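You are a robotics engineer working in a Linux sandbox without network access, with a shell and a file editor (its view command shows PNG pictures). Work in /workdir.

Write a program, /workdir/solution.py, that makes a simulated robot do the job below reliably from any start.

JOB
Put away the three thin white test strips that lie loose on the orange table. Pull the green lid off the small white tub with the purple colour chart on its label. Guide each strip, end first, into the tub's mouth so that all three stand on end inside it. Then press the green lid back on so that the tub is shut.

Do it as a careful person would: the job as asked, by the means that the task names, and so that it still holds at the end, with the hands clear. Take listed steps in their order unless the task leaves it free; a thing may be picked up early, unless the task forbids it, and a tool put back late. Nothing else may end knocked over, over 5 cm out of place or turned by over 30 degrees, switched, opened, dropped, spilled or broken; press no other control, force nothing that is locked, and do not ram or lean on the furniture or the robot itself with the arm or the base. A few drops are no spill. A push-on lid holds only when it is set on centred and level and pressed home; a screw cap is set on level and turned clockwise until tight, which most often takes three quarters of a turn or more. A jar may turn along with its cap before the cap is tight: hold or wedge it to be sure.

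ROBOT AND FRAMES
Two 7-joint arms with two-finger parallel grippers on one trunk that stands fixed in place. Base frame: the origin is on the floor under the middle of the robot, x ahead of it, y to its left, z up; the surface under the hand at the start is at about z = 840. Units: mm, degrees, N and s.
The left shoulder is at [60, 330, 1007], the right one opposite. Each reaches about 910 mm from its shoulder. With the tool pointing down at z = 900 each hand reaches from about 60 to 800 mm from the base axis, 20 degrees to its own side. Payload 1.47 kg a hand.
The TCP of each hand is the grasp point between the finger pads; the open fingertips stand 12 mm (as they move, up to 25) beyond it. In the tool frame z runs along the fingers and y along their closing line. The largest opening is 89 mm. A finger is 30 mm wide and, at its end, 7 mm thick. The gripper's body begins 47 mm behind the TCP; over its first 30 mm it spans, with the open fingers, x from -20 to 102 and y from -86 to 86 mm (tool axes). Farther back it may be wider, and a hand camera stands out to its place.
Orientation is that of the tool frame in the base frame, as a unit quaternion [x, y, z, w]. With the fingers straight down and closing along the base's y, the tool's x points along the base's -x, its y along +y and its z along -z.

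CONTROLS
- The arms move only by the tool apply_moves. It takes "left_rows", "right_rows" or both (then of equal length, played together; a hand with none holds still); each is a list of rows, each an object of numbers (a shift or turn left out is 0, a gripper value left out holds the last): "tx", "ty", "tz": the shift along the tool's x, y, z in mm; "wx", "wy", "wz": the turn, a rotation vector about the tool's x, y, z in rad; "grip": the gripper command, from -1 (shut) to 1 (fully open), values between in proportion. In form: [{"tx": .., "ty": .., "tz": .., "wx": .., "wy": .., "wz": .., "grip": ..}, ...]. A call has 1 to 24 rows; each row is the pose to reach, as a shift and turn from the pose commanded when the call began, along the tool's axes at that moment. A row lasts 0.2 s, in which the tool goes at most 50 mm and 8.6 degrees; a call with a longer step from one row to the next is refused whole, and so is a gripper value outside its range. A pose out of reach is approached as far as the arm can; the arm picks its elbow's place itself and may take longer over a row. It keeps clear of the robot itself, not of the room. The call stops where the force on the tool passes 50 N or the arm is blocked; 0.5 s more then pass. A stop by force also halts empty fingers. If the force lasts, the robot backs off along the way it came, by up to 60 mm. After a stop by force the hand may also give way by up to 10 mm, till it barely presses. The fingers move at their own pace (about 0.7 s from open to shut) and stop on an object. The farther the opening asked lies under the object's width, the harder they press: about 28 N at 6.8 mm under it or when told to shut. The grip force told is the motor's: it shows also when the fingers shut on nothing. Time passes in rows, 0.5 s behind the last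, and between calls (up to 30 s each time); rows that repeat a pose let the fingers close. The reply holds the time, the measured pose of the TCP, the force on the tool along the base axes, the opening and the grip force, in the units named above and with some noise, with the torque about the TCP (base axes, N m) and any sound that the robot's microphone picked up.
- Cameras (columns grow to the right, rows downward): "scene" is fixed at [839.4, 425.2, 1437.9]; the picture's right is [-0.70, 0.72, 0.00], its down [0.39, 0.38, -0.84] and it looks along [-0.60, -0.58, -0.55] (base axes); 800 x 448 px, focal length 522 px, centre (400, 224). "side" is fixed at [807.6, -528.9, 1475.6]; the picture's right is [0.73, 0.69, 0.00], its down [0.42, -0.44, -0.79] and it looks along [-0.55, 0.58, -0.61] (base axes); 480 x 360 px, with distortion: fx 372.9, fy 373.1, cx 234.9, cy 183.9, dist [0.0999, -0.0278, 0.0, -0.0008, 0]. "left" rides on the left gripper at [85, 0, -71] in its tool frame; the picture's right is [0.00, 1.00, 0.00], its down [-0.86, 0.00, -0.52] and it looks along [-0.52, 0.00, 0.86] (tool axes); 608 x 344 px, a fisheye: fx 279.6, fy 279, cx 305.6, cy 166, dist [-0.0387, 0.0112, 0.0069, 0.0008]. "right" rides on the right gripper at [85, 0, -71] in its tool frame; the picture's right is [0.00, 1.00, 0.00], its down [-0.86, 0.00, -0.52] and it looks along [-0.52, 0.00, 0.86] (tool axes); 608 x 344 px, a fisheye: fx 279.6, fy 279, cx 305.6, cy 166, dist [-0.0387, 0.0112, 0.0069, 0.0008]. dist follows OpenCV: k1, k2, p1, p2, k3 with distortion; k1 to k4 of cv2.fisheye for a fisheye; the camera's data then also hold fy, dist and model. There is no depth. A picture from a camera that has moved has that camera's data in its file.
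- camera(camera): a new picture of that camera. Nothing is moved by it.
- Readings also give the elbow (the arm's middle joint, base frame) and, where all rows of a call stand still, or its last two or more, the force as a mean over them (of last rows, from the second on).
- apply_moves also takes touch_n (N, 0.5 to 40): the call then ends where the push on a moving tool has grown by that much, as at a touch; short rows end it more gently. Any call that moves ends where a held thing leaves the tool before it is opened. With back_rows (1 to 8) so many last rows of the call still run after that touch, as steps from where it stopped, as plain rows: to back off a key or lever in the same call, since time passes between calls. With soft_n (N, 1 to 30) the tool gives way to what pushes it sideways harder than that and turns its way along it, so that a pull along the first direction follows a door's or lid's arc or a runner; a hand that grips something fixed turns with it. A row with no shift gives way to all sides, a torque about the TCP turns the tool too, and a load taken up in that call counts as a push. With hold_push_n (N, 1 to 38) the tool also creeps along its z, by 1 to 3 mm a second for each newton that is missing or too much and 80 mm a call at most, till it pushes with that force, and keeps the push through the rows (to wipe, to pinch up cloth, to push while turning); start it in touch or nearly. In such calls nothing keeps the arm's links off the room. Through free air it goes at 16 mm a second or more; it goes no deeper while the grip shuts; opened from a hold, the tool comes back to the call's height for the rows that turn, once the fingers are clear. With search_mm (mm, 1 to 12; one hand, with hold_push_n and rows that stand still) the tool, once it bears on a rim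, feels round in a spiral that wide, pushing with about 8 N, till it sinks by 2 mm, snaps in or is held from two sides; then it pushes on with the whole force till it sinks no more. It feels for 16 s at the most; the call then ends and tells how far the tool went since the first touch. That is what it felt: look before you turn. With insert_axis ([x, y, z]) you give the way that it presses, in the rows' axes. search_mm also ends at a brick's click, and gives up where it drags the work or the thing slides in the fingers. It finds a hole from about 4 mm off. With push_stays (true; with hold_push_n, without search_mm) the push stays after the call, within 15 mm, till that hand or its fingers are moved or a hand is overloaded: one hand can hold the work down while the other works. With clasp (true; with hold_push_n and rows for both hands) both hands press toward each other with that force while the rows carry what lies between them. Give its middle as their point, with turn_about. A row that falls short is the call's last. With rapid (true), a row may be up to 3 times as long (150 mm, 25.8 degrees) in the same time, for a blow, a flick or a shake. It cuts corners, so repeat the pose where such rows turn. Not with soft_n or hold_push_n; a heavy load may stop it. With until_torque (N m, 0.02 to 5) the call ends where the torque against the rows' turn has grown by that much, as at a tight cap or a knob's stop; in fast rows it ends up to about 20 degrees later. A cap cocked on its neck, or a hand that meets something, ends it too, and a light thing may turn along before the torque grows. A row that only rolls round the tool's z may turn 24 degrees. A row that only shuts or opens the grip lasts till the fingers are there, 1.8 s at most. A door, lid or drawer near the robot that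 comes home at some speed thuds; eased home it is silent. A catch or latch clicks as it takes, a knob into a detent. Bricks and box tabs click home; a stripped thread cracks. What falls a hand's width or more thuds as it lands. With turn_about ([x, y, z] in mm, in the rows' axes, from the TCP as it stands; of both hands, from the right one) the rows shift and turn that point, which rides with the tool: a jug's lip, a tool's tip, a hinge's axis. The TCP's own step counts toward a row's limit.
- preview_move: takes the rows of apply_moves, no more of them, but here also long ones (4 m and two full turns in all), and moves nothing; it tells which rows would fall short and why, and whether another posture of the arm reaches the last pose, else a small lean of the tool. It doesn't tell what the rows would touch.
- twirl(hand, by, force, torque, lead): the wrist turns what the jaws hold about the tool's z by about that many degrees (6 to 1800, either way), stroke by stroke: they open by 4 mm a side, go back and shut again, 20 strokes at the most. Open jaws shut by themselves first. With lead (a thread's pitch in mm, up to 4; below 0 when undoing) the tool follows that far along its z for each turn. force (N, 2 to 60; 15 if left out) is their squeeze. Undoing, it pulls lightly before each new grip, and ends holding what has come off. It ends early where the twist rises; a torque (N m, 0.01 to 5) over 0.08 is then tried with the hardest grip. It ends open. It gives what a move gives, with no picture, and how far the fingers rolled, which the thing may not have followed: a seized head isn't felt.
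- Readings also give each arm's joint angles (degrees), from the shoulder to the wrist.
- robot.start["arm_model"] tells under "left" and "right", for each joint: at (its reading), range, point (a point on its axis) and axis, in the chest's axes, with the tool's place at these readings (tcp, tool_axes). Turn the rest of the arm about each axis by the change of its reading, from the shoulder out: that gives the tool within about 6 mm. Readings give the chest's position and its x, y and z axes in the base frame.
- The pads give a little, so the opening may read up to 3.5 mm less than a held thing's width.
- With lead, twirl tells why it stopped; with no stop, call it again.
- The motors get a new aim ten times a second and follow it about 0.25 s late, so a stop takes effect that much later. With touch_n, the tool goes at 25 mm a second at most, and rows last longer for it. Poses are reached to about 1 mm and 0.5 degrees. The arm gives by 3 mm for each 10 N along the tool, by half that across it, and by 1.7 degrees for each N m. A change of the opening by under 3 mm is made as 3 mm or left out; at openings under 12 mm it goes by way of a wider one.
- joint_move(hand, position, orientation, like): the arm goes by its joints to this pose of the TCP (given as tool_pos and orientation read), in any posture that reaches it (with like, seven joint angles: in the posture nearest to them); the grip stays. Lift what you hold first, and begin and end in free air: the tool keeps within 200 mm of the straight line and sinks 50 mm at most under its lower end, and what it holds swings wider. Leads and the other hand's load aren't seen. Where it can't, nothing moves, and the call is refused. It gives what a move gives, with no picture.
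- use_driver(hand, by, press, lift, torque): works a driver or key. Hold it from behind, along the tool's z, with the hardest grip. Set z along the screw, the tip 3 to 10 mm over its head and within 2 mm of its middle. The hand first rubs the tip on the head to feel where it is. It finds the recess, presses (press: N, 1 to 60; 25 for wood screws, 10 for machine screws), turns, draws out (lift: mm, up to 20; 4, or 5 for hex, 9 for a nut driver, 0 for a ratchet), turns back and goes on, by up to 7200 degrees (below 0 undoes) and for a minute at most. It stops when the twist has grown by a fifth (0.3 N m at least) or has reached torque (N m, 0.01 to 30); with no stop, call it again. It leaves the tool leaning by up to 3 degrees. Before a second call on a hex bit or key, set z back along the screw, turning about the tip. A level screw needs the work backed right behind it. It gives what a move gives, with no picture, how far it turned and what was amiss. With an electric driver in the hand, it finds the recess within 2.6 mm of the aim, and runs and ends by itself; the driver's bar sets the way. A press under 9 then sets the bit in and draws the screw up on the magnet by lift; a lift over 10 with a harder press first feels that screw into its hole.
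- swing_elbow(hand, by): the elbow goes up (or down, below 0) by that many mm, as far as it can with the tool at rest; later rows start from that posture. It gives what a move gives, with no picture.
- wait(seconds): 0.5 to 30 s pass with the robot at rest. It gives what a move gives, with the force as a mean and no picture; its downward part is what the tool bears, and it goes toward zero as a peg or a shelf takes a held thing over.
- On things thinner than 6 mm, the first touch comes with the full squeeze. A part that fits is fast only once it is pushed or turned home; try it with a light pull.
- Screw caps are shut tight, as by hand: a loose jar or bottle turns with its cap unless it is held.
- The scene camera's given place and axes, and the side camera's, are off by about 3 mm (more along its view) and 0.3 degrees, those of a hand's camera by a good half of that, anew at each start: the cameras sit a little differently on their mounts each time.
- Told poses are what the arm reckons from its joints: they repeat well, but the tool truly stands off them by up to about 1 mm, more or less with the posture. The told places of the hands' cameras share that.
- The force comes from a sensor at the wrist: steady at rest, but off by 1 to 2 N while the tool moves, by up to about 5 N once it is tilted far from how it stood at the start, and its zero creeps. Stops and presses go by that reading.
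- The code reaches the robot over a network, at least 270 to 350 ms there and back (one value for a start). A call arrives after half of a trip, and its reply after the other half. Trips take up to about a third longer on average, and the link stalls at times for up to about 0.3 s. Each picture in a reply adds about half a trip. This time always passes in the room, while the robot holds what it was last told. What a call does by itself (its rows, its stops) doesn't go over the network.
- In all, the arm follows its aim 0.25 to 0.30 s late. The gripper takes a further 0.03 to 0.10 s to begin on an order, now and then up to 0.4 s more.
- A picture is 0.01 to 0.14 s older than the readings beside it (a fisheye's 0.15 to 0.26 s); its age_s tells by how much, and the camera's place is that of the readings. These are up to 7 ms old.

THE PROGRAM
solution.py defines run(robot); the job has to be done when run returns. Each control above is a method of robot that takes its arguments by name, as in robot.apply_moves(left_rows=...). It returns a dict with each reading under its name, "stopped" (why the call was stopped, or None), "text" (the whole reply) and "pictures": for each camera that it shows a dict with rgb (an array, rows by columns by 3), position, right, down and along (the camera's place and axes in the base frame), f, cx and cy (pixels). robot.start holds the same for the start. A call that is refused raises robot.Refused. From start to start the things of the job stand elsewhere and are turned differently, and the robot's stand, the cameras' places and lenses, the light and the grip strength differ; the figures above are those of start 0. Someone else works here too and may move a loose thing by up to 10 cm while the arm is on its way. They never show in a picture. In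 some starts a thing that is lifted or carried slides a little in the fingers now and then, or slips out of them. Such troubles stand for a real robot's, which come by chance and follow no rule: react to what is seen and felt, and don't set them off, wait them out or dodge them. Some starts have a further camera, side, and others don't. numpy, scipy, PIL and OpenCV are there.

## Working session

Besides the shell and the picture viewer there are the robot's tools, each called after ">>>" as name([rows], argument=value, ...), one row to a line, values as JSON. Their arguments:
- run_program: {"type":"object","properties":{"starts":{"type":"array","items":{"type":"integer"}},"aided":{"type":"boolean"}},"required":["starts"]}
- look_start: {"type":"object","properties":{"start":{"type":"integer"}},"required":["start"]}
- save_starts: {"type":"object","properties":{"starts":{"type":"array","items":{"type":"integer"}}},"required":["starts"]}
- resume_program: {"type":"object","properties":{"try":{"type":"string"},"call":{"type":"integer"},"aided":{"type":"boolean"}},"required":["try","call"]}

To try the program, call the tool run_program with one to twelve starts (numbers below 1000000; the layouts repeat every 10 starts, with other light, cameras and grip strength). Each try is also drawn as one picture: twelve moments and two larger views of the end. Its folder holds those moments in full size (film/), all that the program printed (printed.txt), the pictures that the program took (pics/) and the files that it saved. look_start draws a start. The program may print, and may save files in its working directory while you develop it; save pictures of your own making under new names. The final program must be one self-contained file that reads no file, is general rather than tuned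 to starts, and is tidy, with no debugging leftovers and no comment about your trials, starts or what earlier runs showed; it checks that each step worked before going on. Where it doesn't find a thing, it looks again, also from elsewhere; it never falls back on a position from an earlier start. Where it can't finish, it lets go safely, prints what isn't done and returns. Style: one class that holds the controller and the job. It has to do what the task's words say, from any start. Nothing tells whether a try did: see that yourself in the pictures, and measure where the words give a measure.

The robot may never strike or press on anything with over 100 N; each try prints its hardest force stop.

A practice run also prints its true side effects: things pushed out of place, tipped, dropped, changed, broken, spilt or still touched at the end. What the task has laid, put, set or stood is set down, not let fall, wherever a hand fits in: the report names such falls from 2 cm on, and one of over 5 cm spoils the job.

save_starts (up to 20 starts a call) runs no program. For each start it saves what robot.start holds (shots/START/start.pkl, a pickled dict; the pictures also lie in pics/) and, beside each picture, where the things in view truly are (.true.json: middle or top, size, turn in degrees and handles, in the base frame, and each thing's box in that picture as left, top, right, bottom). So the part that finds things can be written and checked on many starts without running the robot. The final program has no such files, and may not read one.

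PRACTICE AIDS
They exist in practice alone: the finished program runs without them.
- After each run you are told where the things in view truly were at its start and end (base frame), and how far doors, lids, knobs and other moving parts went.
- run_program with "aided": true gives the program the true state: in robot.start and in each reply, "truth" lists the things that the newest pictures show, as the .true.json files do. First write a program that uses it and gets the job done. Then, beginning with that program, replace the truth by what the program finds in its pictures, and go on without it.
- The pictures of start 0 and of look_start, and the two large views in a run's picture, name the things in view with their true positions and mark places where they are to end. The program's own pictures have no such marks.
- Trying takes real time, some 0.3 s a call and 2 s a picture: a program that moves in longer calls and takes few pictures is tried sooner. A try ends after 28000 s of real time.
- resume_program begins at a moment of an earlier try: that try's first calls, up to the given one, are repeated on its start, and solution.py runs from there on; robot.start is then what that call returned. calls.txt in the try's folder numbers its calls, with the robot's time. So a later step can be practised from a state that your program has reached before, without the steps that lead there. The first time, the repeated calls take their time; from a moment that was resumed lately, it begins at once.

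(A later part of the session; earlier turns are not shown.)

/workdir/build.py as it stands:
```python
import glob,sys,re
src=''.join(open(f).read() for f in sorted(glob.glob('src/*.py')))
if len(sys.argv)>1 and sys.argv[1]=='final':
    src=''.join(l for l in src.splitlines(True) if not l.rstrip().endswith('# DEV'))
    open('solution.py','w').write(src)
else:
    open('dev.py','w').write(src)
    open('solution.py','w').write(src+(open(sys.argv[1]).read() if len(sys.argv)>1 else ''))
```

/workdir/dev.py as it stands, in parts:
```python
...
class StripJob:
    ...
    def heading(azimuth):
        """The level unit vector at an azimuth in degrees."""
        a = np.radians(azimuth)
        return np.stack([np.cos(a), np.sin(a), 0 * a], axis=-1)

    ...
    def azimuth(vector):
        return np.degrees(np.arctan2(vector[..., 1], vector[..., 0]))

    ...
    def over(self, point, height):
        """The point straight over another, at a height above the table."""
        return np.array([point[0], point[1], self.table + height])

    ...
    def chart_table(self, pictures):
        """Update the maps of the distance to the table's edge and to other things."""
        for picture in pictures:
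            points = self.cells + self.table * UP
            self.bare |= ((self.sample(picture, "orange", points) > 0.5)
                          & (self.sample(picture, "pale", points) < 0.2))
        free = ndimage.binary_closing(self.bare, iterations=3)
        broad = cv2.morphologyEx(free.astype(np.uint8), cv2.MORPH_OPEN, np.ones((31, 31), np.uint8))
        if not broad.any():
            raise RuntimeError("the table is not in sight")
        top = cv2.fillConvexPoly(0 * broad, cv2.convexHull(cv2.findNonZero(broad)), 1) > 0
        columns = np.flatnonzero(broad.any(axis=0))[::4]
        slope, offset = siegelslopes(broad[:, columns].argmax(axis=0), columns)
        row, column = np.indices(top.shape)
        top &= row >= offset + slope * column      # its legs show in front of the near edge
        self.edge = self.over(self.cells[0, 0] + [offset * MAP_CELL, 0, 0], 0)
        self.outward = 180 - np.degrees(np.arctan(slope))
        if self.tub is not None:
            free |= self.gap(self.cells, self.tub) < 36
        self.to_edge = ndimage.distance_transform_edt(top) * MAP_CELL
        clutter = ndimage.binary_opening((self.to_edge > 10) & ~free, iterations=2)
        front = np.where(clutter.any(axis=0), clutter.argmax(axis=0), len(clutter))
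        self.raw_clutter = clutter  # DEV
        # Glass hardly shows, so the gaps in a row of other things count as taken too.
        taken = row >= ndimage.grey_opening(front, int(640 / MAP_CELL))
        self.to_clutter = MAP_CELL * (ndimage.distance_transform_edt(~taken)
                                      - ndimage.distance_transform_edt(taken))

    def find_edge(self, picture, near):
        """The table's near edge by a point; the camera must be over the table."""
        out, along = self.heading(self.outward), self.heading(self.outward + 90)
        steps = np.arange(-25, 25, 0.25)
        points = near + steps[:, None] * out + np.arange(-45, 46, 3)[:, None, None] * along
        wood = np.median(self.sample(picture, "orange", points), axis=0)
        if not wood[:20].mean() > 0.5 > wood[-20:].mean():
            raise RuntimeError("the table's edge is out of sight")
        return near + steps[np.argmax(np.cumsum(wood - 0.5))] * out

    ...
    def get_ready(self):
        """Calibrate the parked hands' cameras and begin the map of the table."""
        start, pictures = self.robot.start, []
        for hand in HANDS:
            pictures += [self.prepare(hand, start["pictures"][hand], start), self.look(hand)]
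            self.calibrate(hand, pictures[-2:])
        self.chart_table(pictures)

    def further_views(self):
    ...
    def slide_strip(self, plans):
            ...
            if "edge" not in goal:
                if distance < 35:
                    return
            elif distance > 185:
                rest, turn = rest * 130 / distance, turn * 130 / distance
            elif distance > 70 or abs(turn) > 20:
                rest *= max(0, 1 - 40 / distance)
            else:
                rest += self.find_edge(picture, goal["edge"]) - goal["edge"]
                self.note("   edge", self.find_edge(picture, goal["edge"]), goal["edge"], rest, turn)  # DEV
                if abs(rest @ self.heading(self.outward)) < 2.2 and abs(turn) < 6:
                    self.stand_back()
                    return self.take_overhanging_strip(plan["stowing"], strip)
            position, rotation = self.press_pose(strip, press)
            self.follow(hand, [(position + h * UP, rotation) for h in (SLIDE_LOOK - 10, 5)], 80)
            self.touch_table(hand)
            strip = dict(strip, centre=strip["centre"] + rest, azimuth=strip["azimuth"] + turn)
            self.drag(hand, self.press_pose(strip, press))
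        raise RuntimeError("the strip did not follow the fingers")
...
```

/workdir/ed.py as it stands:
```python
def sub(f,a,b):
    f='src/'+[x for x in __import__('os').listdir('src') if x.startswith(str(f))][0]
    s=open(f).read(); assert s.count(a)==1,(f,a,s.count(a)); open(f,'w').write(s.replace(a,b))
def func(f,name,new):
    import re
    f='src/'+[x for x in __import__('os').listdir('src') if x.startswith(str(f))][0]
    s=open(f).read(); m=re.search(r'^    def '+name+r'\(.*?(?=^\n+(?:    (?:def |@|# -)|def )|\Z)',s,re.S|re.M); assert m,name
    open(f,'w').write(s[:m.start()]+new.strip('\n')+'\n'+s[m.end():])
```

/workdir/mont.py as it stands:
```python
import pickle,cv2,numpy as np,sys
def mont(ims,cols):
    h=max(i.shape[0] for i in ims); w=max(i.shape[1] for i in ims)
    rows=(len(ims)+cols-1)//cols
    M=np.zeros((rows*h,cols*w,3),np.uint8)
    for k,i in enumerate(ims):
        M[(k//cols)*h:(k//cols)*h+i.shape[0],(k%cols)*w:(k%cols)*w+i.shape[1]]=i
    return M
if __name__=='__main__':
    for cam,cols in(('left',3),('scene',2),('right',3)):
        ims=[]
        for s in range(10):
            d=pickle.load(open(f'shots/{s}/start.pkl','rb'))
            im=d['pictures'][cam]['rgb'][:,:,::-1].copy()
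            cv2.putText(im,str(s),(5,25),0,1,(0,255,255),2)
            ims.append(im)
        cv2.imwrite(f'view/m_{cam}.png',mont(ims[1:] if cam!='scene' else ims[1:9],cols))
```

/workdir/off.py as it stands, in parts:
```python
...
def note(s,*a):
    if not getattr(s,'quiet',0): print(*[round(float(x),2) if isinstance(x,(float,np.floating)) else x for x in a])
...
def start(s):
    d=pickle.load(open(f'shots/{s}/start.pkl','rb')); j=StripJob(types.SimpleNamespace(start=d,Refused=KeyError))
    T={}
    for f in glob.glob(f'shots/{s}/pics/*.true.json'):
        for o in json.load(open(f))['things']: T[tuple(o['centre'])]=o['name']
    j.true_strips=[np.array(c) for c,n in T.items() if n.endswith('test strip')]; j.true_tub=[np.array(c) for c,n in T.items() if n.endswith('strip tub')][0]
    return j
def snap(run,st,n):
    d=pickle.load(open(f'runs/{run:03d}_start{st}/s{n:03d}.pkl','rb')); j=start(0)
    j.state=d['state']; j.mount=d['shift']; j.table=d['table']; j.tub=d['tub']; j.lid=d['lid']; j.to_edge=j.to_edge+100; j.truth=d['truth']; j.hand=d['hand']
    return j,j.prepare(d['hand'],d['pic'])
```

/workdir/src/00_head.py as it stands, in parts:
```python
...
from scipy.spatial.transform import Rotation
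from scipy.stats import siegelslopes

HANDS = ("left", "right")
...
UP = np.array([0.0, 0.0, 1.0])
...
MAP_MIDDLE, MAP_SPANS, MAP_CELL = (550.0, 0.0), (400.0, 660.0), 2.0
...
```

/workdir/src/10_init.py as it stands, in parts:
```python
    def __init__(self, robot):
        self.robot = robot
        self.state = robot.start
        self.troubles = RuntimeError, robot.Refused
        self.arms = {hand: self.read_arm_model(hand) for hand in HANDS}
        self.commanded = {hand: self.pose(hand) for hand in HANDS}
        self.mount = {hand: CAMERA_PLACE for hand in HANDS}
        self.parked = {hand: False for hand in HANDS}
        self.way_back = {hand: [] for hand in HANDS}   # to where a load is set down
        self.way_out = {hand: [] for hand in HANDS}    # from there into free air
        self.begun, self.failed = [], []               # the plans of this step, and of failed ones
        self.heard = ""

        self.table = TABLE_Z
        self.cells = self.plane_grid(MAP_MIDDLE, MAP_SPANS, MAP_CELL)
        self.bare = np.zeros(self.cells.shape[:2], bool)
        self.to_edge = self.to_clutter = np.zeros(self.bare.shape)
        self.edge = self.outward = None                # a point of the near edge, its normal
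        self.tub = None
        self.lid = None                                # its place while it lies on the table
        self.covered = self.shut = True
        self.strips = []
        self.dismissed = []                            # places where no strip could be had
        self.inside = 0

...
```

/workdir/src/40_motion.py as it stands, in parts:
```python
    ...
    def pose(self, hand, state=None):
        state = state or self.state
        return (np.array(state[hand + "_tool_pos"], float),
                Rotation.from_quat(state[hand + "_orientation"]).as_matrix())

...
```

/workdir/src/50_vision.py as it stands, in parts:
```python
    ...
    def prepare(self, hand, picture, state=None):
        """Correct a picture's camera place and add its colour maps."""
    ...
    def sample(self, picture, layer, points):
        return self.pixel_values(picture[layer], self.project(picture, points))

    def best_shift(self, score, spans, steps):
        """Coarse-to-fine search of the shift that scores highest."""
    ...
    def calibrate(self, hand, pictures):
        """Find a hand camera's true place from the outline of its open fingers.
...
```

```bash
cd /workdir && cat off.py vw.py | head -70; python3 vw.py 1.4 2 25:18:34,39,35,36
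```

```text
import pickle,glob,json,time,types
from dev import *
from mont import mont
np.set_printoptions(precision=2,suppress=True,linewidth=170)
def note(s,*a):
    if not getattr(s,'quiet',0): print(*[round(float(x),2) if isinstance(x,(float,np.floating)) else x for x in a])
StripJob.note=note
def start(s):
    d=pickle.load(open(f'shots/{s}/start.pkl','rb')); j=StripJob(types.SimpleNamespace(start=d,Refused=KeyError))
    T={}
    for f in glob.glob(f'shots/{s}/pics/*.true.json'):
        for o in json.load(open(f))['things']: T[tuple(o['centre'])]=o['name']
    j.true_strips=[np.array(c) for c,n in T.items() if n.endswith('test strip')]; j.true_tub=[np.array(c) for c,n in T.items() if n.endswith('strip tub')][0]
    return j
def snap(run,st,n):
    d=pickle.load(open(f'runs/{run:03d}_start{st}/s{n:03d}.pkl','rb')); j=start(0)
    j.state=d['state']; j.mount=d['shift']; j.table=d['table']; j.tub=d['tub']; j.lid=d['lid']; j.to_edge=j.to_edge+100; j.truth=d['truth']; j.hand=d['hand']
    return j,j.prepare(d['hand'],d['pic'])
import sys,glob,cv2,pickle
from mont import mont
# vw.py scale cols run:start:i,j,k ...
sc=float(sys.argv[1]); cols=int(sys.argv[2]); ims=[]
for a in sys.argv[3:]:
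    r,s,sel=a.split(':')
    for i in eval('['+sel+']'):
        try: d=pickle.load(open(f'runs/{int(r):03d}_start{s}/s{i:03d}.pkl','rb'))
        except FileNotFoundError: continue
        im=cv2.resize(d['pic']['rgb'][:,:,::-1],(int(608*sc),int(344*sc)),interpolation=cv2.INTER_CUBIC if sc>=1 else cv2.INTER_AREA)
        cv2.putText(im,f'{r}:{s}:{i} '+d['hand'],(3,15),0,.5,(0,255,255),1); ims.append(im)
cv2.imwrite('view/a.png',mont(ims,cols))
```

View /workdir/view/a.png

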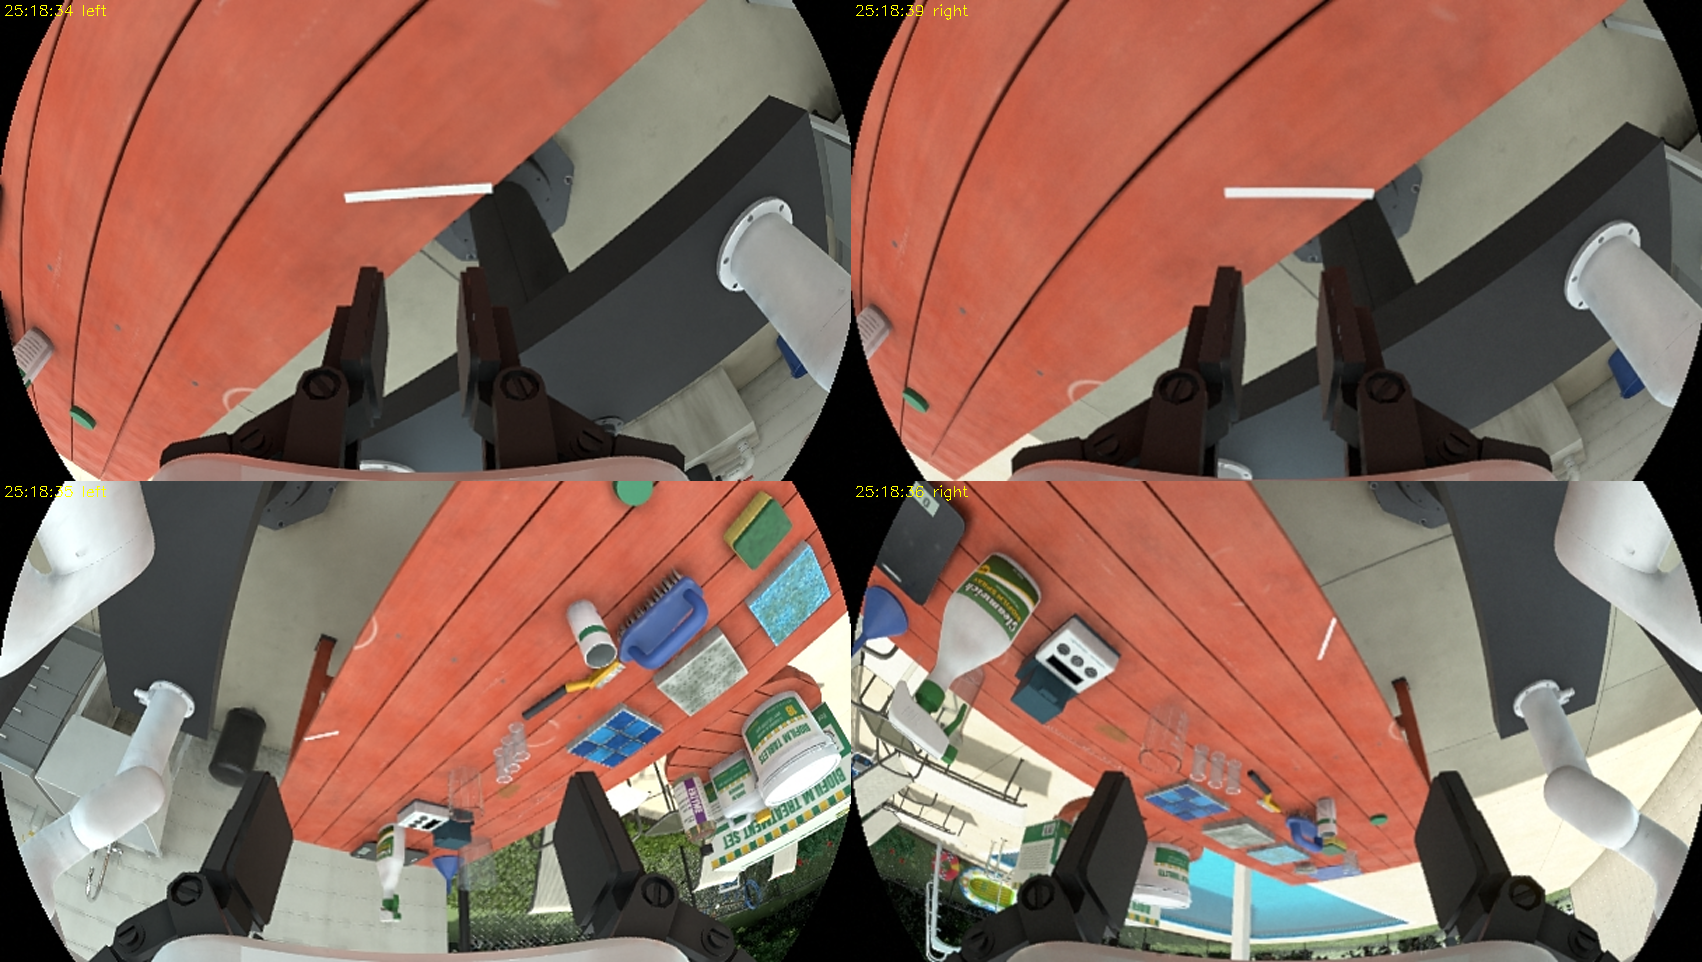

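```bash
cd /workdir && cat > t11.py <<'E'
from off import *
j0=None
for n in [0,1,2,3,10,11,12,17,18,23,24,25,26,29,30,31]:
    j,p=snap(25,18,n); j.to_edge=j.to_edge*0
    j.chart_table([p])
    mid=lambda j:(j.edge+j.heading(j.outward+90)*((0-j.edge[1])/j.heading(j.outward+90)[1]))[0]
    if j0 is None: j0=j
    else: j0.chart_table([p])
    print(n,j.hand,p['position'],'own',round(mid(j),1),round(j.outward,1),'cum',round(mid(j0),1),round(j0.outward,1))
E
python3 t11.py; python3 vw.py 1.2 2 25:18:26,12
```

```text
0 left [ 288.2   460.41 1247.3 ] own 378.1 180.4 cum 378.1 180.4
1 right [ 287.86 -460.86 1247.42] own 378.0 180.0 cum 372.0 181.1
2 left [ 289.6   461.6  1247.92] own 380.1 180.4 cum 372.0 181.1
3 right [ 289.92 -459.08 1246.24] own 380.0 180.0 cum 371.0 181.3
10 left [ 289.45  461.42 1249.02] own 380.2 180.4 cum 371.0 181.3
11 right [ 290.33 -458.07 1247.17] own 380.0 180.0 cum 371.0 181.3
12 left [ 502.68  229.61 1139.74] own 616.3 207.3 cum 371.0 181.3
17 left [ 289.74  461.2  1249.1 ] own 380.6 180.6 cum 371.0 181.3
18 right [ 289.53 -458.67 1246.77] own 380.0 180.0 cum 371.0 181.3
23 left [ 289.77  461.77 1248.13] own 380.5 180.5 cum 371.0 181.3
24 right [ 290.28 -458.45 1246.69] own 380.0 180.0 cum 371.0 181.3
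25 left [ 511.58  408.35 1139.96] own 388.0 180.0 cum 371.0 181.3
26 right [ 523.04  209.76 1136.53] own 551.2 197.2 cum 371.0 181.3
29 left [ 289.82  461.83 1248.24] own 380.0 180.4 cum 371.0 181.3
30 right [ 290.19 -458.32 1245.54] own 380.0 180.0 cum 371.0 181.3
31 left [ 503.54  229.02 1140.18] own 616.6 207.5 cum 371.0 181.3
```

View /workdir/view/a.png

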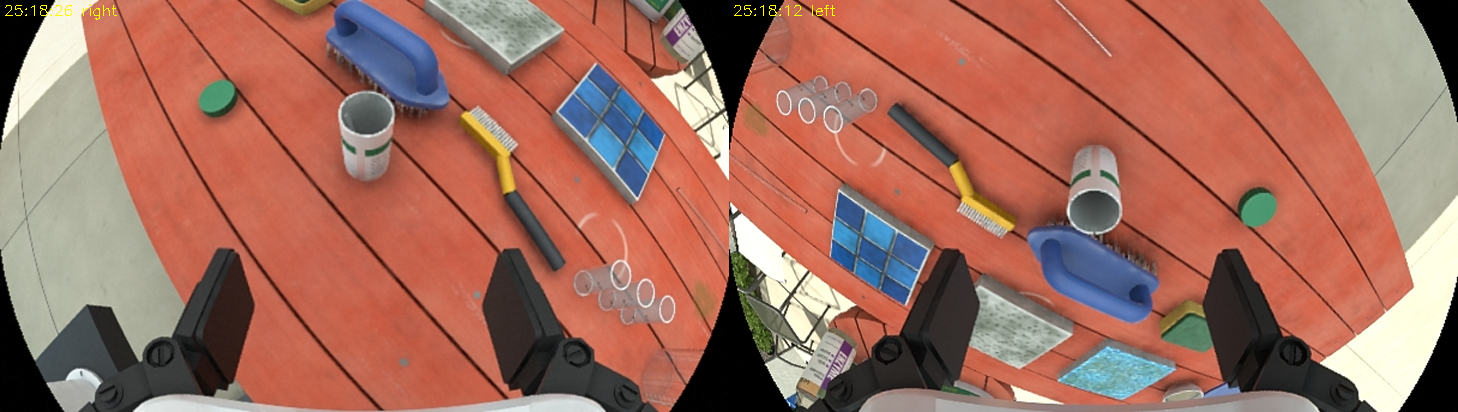

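```bash
cd /workdir && cat > t11.py <<'E'
from off import *
import os
for run in (24,25,23):
  for st in range(20):
    if not os.path.exists(f'runs/{run:03d}_start{st}/s003.pkl'): continue
    out=[]
    for reach in (2000,500,400):
        cols,rows=[],[]
        for n in (2,3):
            j,p=snap(run,st,n)
            pts=j.cells+840*UP
            seen=(j.sample(p,'orange',pts)>.5)&(j.sample(p,'pale',pts)<.2)
            free=ndimage.binary_closing(seen,iterations=3)
            broad=cv2.morphologyEx(free.astype(np.uint8),cv2.MORPH_OPEN,np.ones((31,31),np.uint8))
            c=np.flatnonzero(broad.any(axis=0)&(np.abs(j.cells[0,:,1]-p['position'][1])<reach))[::4]
            cols+=list(j.cells[0,c,1]); rows+=list(j.cells[broad[:,c].argmax(axis=0),0,0])
        s,o=siegelslopes(rows,cols); r=np.array(rows)-o-s*np.array(cols)
        out+=[round(o,1),round(np.degrees(s),1),round((np.abs(r)<4).mean(),2),'|']
    print(run,st,*out)
E
python3 t11.py; ./sb 25 2>/dev/null | cut -c1-170 | grep -v "edge is out" | head -70
```

```text
24 1 370.0 0.0 0.02 | 330.0 -0.0 0.44 | 337.0 -0.0 0.0 |
24 2 334.0 -0.0 0.34 | 332.0 0.0 0.42 | 338.0 0.0 0.08 |
24 4 334.6 -0.5 0.35 | 332.0 0.0 0.47 | 334.0 0.0 0.45 |
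24 5 384.0 0.0 0.02 | 340.0 0.0 0.05 | 384.0 0.0 0.02 |
24 6 378.0 0.0 0.02 | 333.0 0.0 0.44 | 358.0 0.0 0.02 |
24 7 332.0 0.0 0.46 | 332.0 0.0 0.5 | 332.0 0.0 0.58 |
24 8 378.0 -0.0 0.37 | 378.0 0.0 0.54 | 378.0 0.0 0.53 |
24 9 284.0 0.0 0.51 | 284.0 0.0 0.62 | 284.0 -0.0 0.55 |
25 10 330.0 -0.0 0.42 | 330.0 0.0 0.52 | 330.0 -0.0 0.55 |
25 11 372.0 0.0 0.02 | 332.0 0.0 0.44 | 342.0 0.0 0.02 |
25 12 334.5 -0.2 0.25 | 331.6 -0.3 0.48 | 332.5 -0.2 0.53 |
25 13 286.0 0.0 0.33 | 284.0 0.0 0.46 | 288.0 -0.0 0.07 |
25 14 334.0 0.0 0.4 | 332.0 0.0 0.47 | 334.0 0.0 0.51 |
25 15 379.0 0.5 0.03 | 338.0 -0.0 0.06 | 386.0 -0.0 0.02 |
25 16 384.0 0.0 0.02 | 334.0 0.0 0.35 | 346.2 -0.3 0.02 |
25 17 334.0 -0.0 0.36 | 332.0 0.0 0.48 | 332.0 0.0 0.53 |
25 18 379.9 -0.2 0.38 | 380.0 0.0 0.54 | 380.0 0.0 0.53 |
25 19 286.0 0.0 0.43 | 286.0 0.0 0.5 | 286.0 -0.0 0.39 |
23 1 368.0 -0.0 0.02 | 330.0 -0.0 0.44 | 340.0 0.0 0.02 |
23 2 334.0 0.0 0.32 | 332.0 -0.0 0.43 | 336.0 0.0 0.08 |
23 3 286.0 -0.0 0.25 | 284.1 -0.4 0.55 | 288.0 0.0 0.09 |
23 4 334.1 -0.4 0.36 | 332.0 0.0 0.47 | 334.0 0.0 0.46 |
23 5 383.0 0.0 0.03 | 340.0 0.0 0.05 | 383.0 0.0 0.02 |
== runs/025_start10
110 begin take a strip left 2.82 {'azimuth': 0} [  23.  -11.   34.  151. -103.   51.  144.]
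113   pic 13 left ['strip', [424, 163, 840], 80]
113 SETBACK no strip lies where one was seen
120 survey [430.85  49.7  928.  ] False [429.85 235.65 853.  ] 3 0
== runs/025_start11
174 table at [ 497.9 -218.4  865.4]
179    reply right { row 7 (right hand): the held thing left the tool; ', 'heard': 'thud'} [ 484.8 -184.  1011.6] [0.6, 0.0, -0.3]
179 SETBACK something slipped from the right hand
186   pic 20 left ['strip', [502, -176, 842], 90]
== runs/025_start12
236 begin take a strip right 4.01 {'azimuth': 0} [ 56.  47.  11.  75. -94.  63. 117.]
239   pic 25 right ['strip', [556, -62, 840], 100]
239 SETBACK no strip lies where one was seen
246 survey [560.1 254.9 928. ] False [496.2 423.7 853. ] 1 2
== runs/025_start14
224 begin take a strip right 2.45 {'azimuth': 0} [ 49.  24.  23. 113. -97.  70. 132.]
226   pic 25 right ['strip', [545, -44, 842], 90]
226 SETBACK no strip lies where one was seen
233 survey [456.85 152.95 928.  ] False [439.65 332.   853.  ] 1 2
== runs/025_start15
176 begin take a strip right 3.29 {'azimuth': 0} [ 43.  31.  46. 111. -97.  89. 132.]
178   pic 19 right ['strip', [520, -165, 842], 90]
178 SETBACK no strip lies where one was seen
185 survey [359.8 184.9 928. ] False [456.35 286.   853.  ] 2 1
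== runs/025_start16
112 table at [457.1 181.  865.1]
117    reply left { row 6 (left hand): the held thing left the tool; ', 'heard': 'thud'} [ 453.1  177.5 1011.5] [0.1, -0.4, 0.1]
117 SETBACK something slipped from the left hand
126   pic 14 left ['strip', [464, 225, 842], 90]
156 table at [459.2 184.2 865.4]
160    reply right { row 4 (right hand): the held thing left the tool; '} [458.6 183.1 952.8] [0.0, 0.1, -0.6]
160 SETBACK something slipped from the right hand
167   pic 18 left ['strip', [464, 224, 842], 90]
323 table at [477.3 -58.1 865.5]
327    reply right { row 4 (right hand): the held thing left the tool; '} [475.2 -58.2 960.8] [-0.2, 0.5, -0.5]
327 SETBACK something slipped from the right hand
335   pic 34 left ['strip', [485, -17, 842], 90]
== runs/025_start18
52   pic 9 right ['p tub', [613, 316, 884], 0] ['b lid', [613, 315, 958], 1]
56    reply left { row 10 (left hand): the held thing left the tool; '} [552.1 485.1 895.2] [0.3, -0.2, 0.5]
56 SETBACK something slipped from the left hand
66 set down right [602.4 309.2 893.9]
259 begin take a strip right 3.1 {'azimuth': 30} [  56.   54.   -9.   62. -105.   17.  120.]
262   pic 28 right ['strip', [477, -73, 840], 100]
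262 SETBACK no strip lies where one was seen
278 begin get a view left 1.0 {'bearing': 218, 'elevation': 65} [   5.    7.    0.   92.   -0.   81. -136.]
320 dragged [ 406.8 -130.3  865.1] [2.2 2.4 6.9] None
323   pic 34 left ['strip', [406, -130, 840], 99]
340 begin get a view left 1.0 {'bearing': 218, 'elevation': 65} [   5.    7.    0.   92.   -0.   81. -136.]
369 begin slide a strip right 7.77 {} [ 29. -21.  -1. 142.  -0.  59.  74.]
369    slide {'centre': array([ 406.41, -128.27,  840.  ]), 'azimuth': np.float64(228.76071000215202), 'flat': np.True_} {'centre': array([ 366.28, -168.61,  840.  ]), 'a
384 begin get a view left 1.0 {'bearing': 138, 'elevation': 65} [ -2.   7.  -0.  92.  -0.  81. 136.]
420 begin slide a strip left 7.82 {} [ 54.  15.   1. 102.  -0.  63.  10.]
420    slide {'centre': array([ 406.5 , -128.58,  840.  ]), 'azimuth': np.float64(228.70099032404752), 'flat': np.True_} {'centre': array([ 366.42, -118.92,  840.  ]), 'a
439 begin get a view left 1.0 {'bearing': 218, 'elevation': 65} [   5.    7.   -0.   92.   -0.   81. -136.]
471 begin slide a strip left 7.52 {} [56. 23.  2. 90. -1. 67. 13.]
471    slide {'centre': array([ 407.02, -130.79,  840.  ]), 'azimuth': np.float64(228.42591845563285), 'flat': np.True_} {'centre': array([ 366.27, -171.13,  840.  ]), 'a
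487 begin get a view left 1.0 {'bearing': 138, 'elevation': 65} [ -2.   7.  -0.  92.  -0.  81. 136.]
525 begin slide a strip right 7.78 {} [ 29. -21.  -1. 142.  -0.  59.  73.]
525    slide {'centre': array([ 406.78, -130.31,  840.  ]), 'azimuth': np.float64(228.4676294775367), 'flat': np.True_} {'centre': array([ 366.27, -170.65,  840.  ]), 'az
543 begin get a view left 1.0 {'bearing': 218, 'elevation': 65} [   6.    7.   -0.   92.   -0.   81. -136.]
575 begin slide a strip left 7.79 {} [ 54.  15.   1. 102.  -0.  63.  10.]
575    slide {'centre': array([ 406.82, -130.3 ,  840.  ]), 'azimuth': np.float64(228.3379735771566), 'flat': np.True_} {'centre': array([ 366.42, -120.64,  840.  ]), 'az
594 begin get a view left 1.0 {'bearing': 218, 'elevation': 65} [   6.    7.   -0.   92.   -0.   81. -136.]
638 dragged [397.1 -99.8 865.4] [ 1.9 -2.9  5.3] None
641   pic 67 right ['strip', [391, -107, 840], 100]
653 begin get a view left 1.0 {'bearing': 138, 'elevation': 65} [ -2.   7.   0.  92.  -0.  81. 136.]
692 begin slide a strip left 9.58 {} [ 51.   4.  -1. 116.   0.  60.   5.]
692    slide {'centre': array([ 391.4 , -107.08,  840.  ]), 'azimuth': np.float64(225.53862787676425), 'flat': np.True_} {'centre': array([366.63, -47.46, 840.  ]), 'azim
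```

```bash
cd /workdir && cat > e.py <<'E'
from ed import *
sub('60','''        columns = np.flatnonzero(broad.any(axis=0))[::4]
        slope, offset = siegelslopes(broad[:, columns].argmax(axis=0), columns)
        row, column = np.indices(top.shape)
        top &= row >= offset + slope * column      # its legs show in front of the near edge
        self.edge = self.over(self.cells[0, 0] + [offset * MAP_CELL, 0, 0], 0)
        self.outward = 180 - np.degrees(np.arctan(slope))
''','''        # The table's legs show in front of its near edge.
        top &= (self.cells - self.edge) @ self.heading(self.outward) < 0
''')
sub('60','''        taken = row >= ndimage.grey_opening(front, int(640 / MAP_CELL))''','''        taken = np.arange(len(top))[:, None] >= ndimage.grey_opening(front, int(640 / MAP_CELL))''')
func('60','find_edge','''    def find_edge(self, pictures, near, length, spans):
        """A point of the table's near edge beside a given one, and the edge's outward azimuth."""
        out, shares = self.heading(self.outward), np.linspace(-0.5, 0.5, 61)
        line = near + length * shares[:, None] * self.heading(self.outward + 90)

        def contrast(shifts, step):
            points = line + (shifts[:, :1] + shifts[:, 1:] * shares)[..., None] * out
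            reach = step * np.array([1, 2, 3])[:, None, None, None] * out
            steps = [self.sample(picture, "orange", points - reach)
                     - self.sample(picture, "orange", points + reach) for picture in pictures]
            return np.mean(steps, axis=1).max(axis=0).mean(axis=1)

        shift, _ = self.best_shift(contrast, spans, (6, 2, 0.5))
        self.note("   edge?", near + shift[0] * out, shift, float(contrast(shift[None], 4)[0]))  # DEV
        if contrast(shift[None], 4)[0] < 0.35:
            raise RuntimeError("the table's edge is out of sight")
        return near + shift[0] * out, self.outward - np.degrees(np.arctan(shift[1] / length))
''')
sub('00','from scipy.stats import siegelslopes\n','')
sub('10','self.edge = self.outward = None                # a point','self.edge, self.outward = None, 180.0          # a point')
sub('70','''            self.calibrate(hand, pictures[-2:])
''','''            self.calibrate(hand, pictures[-2:])
        self.edge, self.outward = self.find_edge(pictures, self.over((350, 0), 0), 900, (200, 200))
''')
sub('80','''                rest += self.find_edge(picture, goal["edge"]) - goal["edge"]
                self.note("   edge", self.find_edge(picture, goal["edge"]), goal["edge"], rest, turn)  # DEV
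''','''                rest += self.find_edge([picture], goal["edge"], 90, (30, 0))[0] - goal["edge"]
                self.note("   rest", rest, turn)  # DEV
''')
E
python3 e.py && python3 build.py && cat > t11.py <<'E'
from off import *
import os,re
for run in (24,25):
  for st in range(20):
    if not os.path.exists(f'runs/{run:03d}_start{st}/s003.pkl'): continue
    j0=start(st); P=[j0.prepare(h,j0.robot.start['pictures'][h]) for h in HANDS]
    Q=[snap(run,st,n)[1] for n in (0,1)]
    print(run,st,end=''); t=time.time(); r=j0.find_edge(P+Q,j0.over((350,0),0),900,(200,200))
print(time.time()-t)
for f in sorted(glob.glob('runs/02[2-5]*/log.txt')):
    L=open(f).read().split('\n'); run,st=map(int,re.findall(r'\d+',f)); k=0
    for i,l in enumerate(L):
        if ' pic ' in l: n=int(l.split()[2])
        if ('   edge [' in l or 'edge is out' in l) and k<3:
            k+=1; j,p=snap(run,st,n); y=j.pose(j.hand)[0][1]
            print(run,st,n,l[:28],end=''); j.find_edge([p],j.over((j.pose(j.hand)[0][0]-25,y),0),90,(30,0))
E
python3 t11.py
```

```text
24 1   edge? [327.5   0.  840. ] [22.5 -3.5] 0.99
24 2   edge? [329.5   0.  840. ] [20.5 -2. ] 0.99
24 4   edge? [330.5   0.  840. ] [19.5 -3. ] 1.0
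24 5   edge? [327.5   0.  840. ] [22.5  1. ] 0.98
24 6   edge? [328.   0. 840.] [22. -2.] 0.99
24 7   edge? [327.   0. 840.] [23.  -1.5] 1.0
24 8   edge? [375.5  -0.  840. ] [-25.5  -4.5] 0.99
24 9   edge? [279.5   0.  840. ] [70.5  2.5] 1.0
25 10   edge? [328.5   0.  840. ] [21.5 -0.5] 0.99
25 11   edge? [328.   0. 840.] [22.   0.5] 0.99
25 12   edge? [331.   0. 840.] [19.  2.] 1.0
25 13   edge? [281.   0. 840.] [69.  -1.5] 1.0
25 14   edge? [328.5   0.  840. ] [21.5 -2. ] 0.99
25 15   edge? [328.5   0.  840. ] [21.5 -1. ] 0.98
25 16   edge? [332.   0. 840.] [18.  2.] 0.99
25 17   edge? [326.5   0.  840. ] [23.5  1.5] 0.97
25 18   edge? [375.5  -0.  840. ] [-25.5  -2.5] 0.99
25 19   edge? [281.5   0.  840. ] [68.5  4. ] 0.99
0.5154368877410889
23 2 30 254    edge [331.43 117.1  8   edge? [331.7  71.7 840. ] [21.5  0. ] 0.94
23 2 31 268    edge [330.93 117.1  8   edge? [330.7 102.  840. ] [-8.5  0. ] 0.81
23 2 32 279    edge [330.68 117.1  8   edge? [330.5 102.2 840. ] [-9.  0.] 0.81
23 3 29 233    edge [ 282.25 -168.52   edge? [ 281.7 -155.7  840. ] [35.5  0. ] 0.91
23 3 30 247    edge [ 280.75 -168.53   edge? [ 280.4 -153.1  840. ] [-8.  0.] 0.91
23 3 31 259    edge [ 280.5  -168.53   edge? [ 280.7 -153.7  840. ] [-10.   0.] 0.9
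23 5 35 302    edge [331.5  107.18 8   edge? [331.4  62.4 840. ] [13.5  0. ] 0.83
23 5 36 316    edge [331.   107.18 8   edge? [331.   91.6 840. ] [-9.  0.] 0.83
23 5 37 327    edge [331.   107.18 8   edge? [331.   92.2 840. ] [-9.5  0. ] 0.84
24 2 27 252    edge [332.13 181.95 8   edge? [331.9 169.5 840. ] [28.  0.] 0.94
24 2 28 266    edge [330.88 181.94 8   edge? [331.  167.2 840. ] [-8.  0.] 0.86
24 2 29 278    edge [331.38 181.94 8   edge? [331.3 167.3 840. ] [-9.5  0. ] 0.86
25 10 18 162    edge [331.94 162.41 8   edge? [331.7 151.2 840. ] [20.5  0. ] 1.0
25 10 19 176    edge [331.19 162.41 8   edge? [330.8 148.  840. ] [-8.5  0. ] 0.9
25 10 20 188    edge [330.94 162.41 8   edge? [331.  147.6 840. ] [-9.5  0. ] 0.92
25 12 31 304    edge [331.54  87.55 8   edge? [331.1  49.6 840. ] [21.  0.] 1.0
25 12 32 317    edge [330.79  87.55 8   edge? [330.8  72.4 840. ] [-9.5  0. ] 0.81
25 12 33 330    edge [330.79  87.55 8   edge? [330.5  71.5 840. ] [-9.5  0. ] 0.82
25 18 34 323 SETBACK the table's edge   edge? [ 381.9 -129.7  840. ] [-4.5  0. ] 0.89
25 18 39 372 SETBACK the table's edge   edge? [ 380.7 -122.   840. ] [6. 0.] 0.89
25 18 45 423 SETBACK the table's edge   edge? [ 381.7 -122.5  840. ] [5.5 0. ] 0.9
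```

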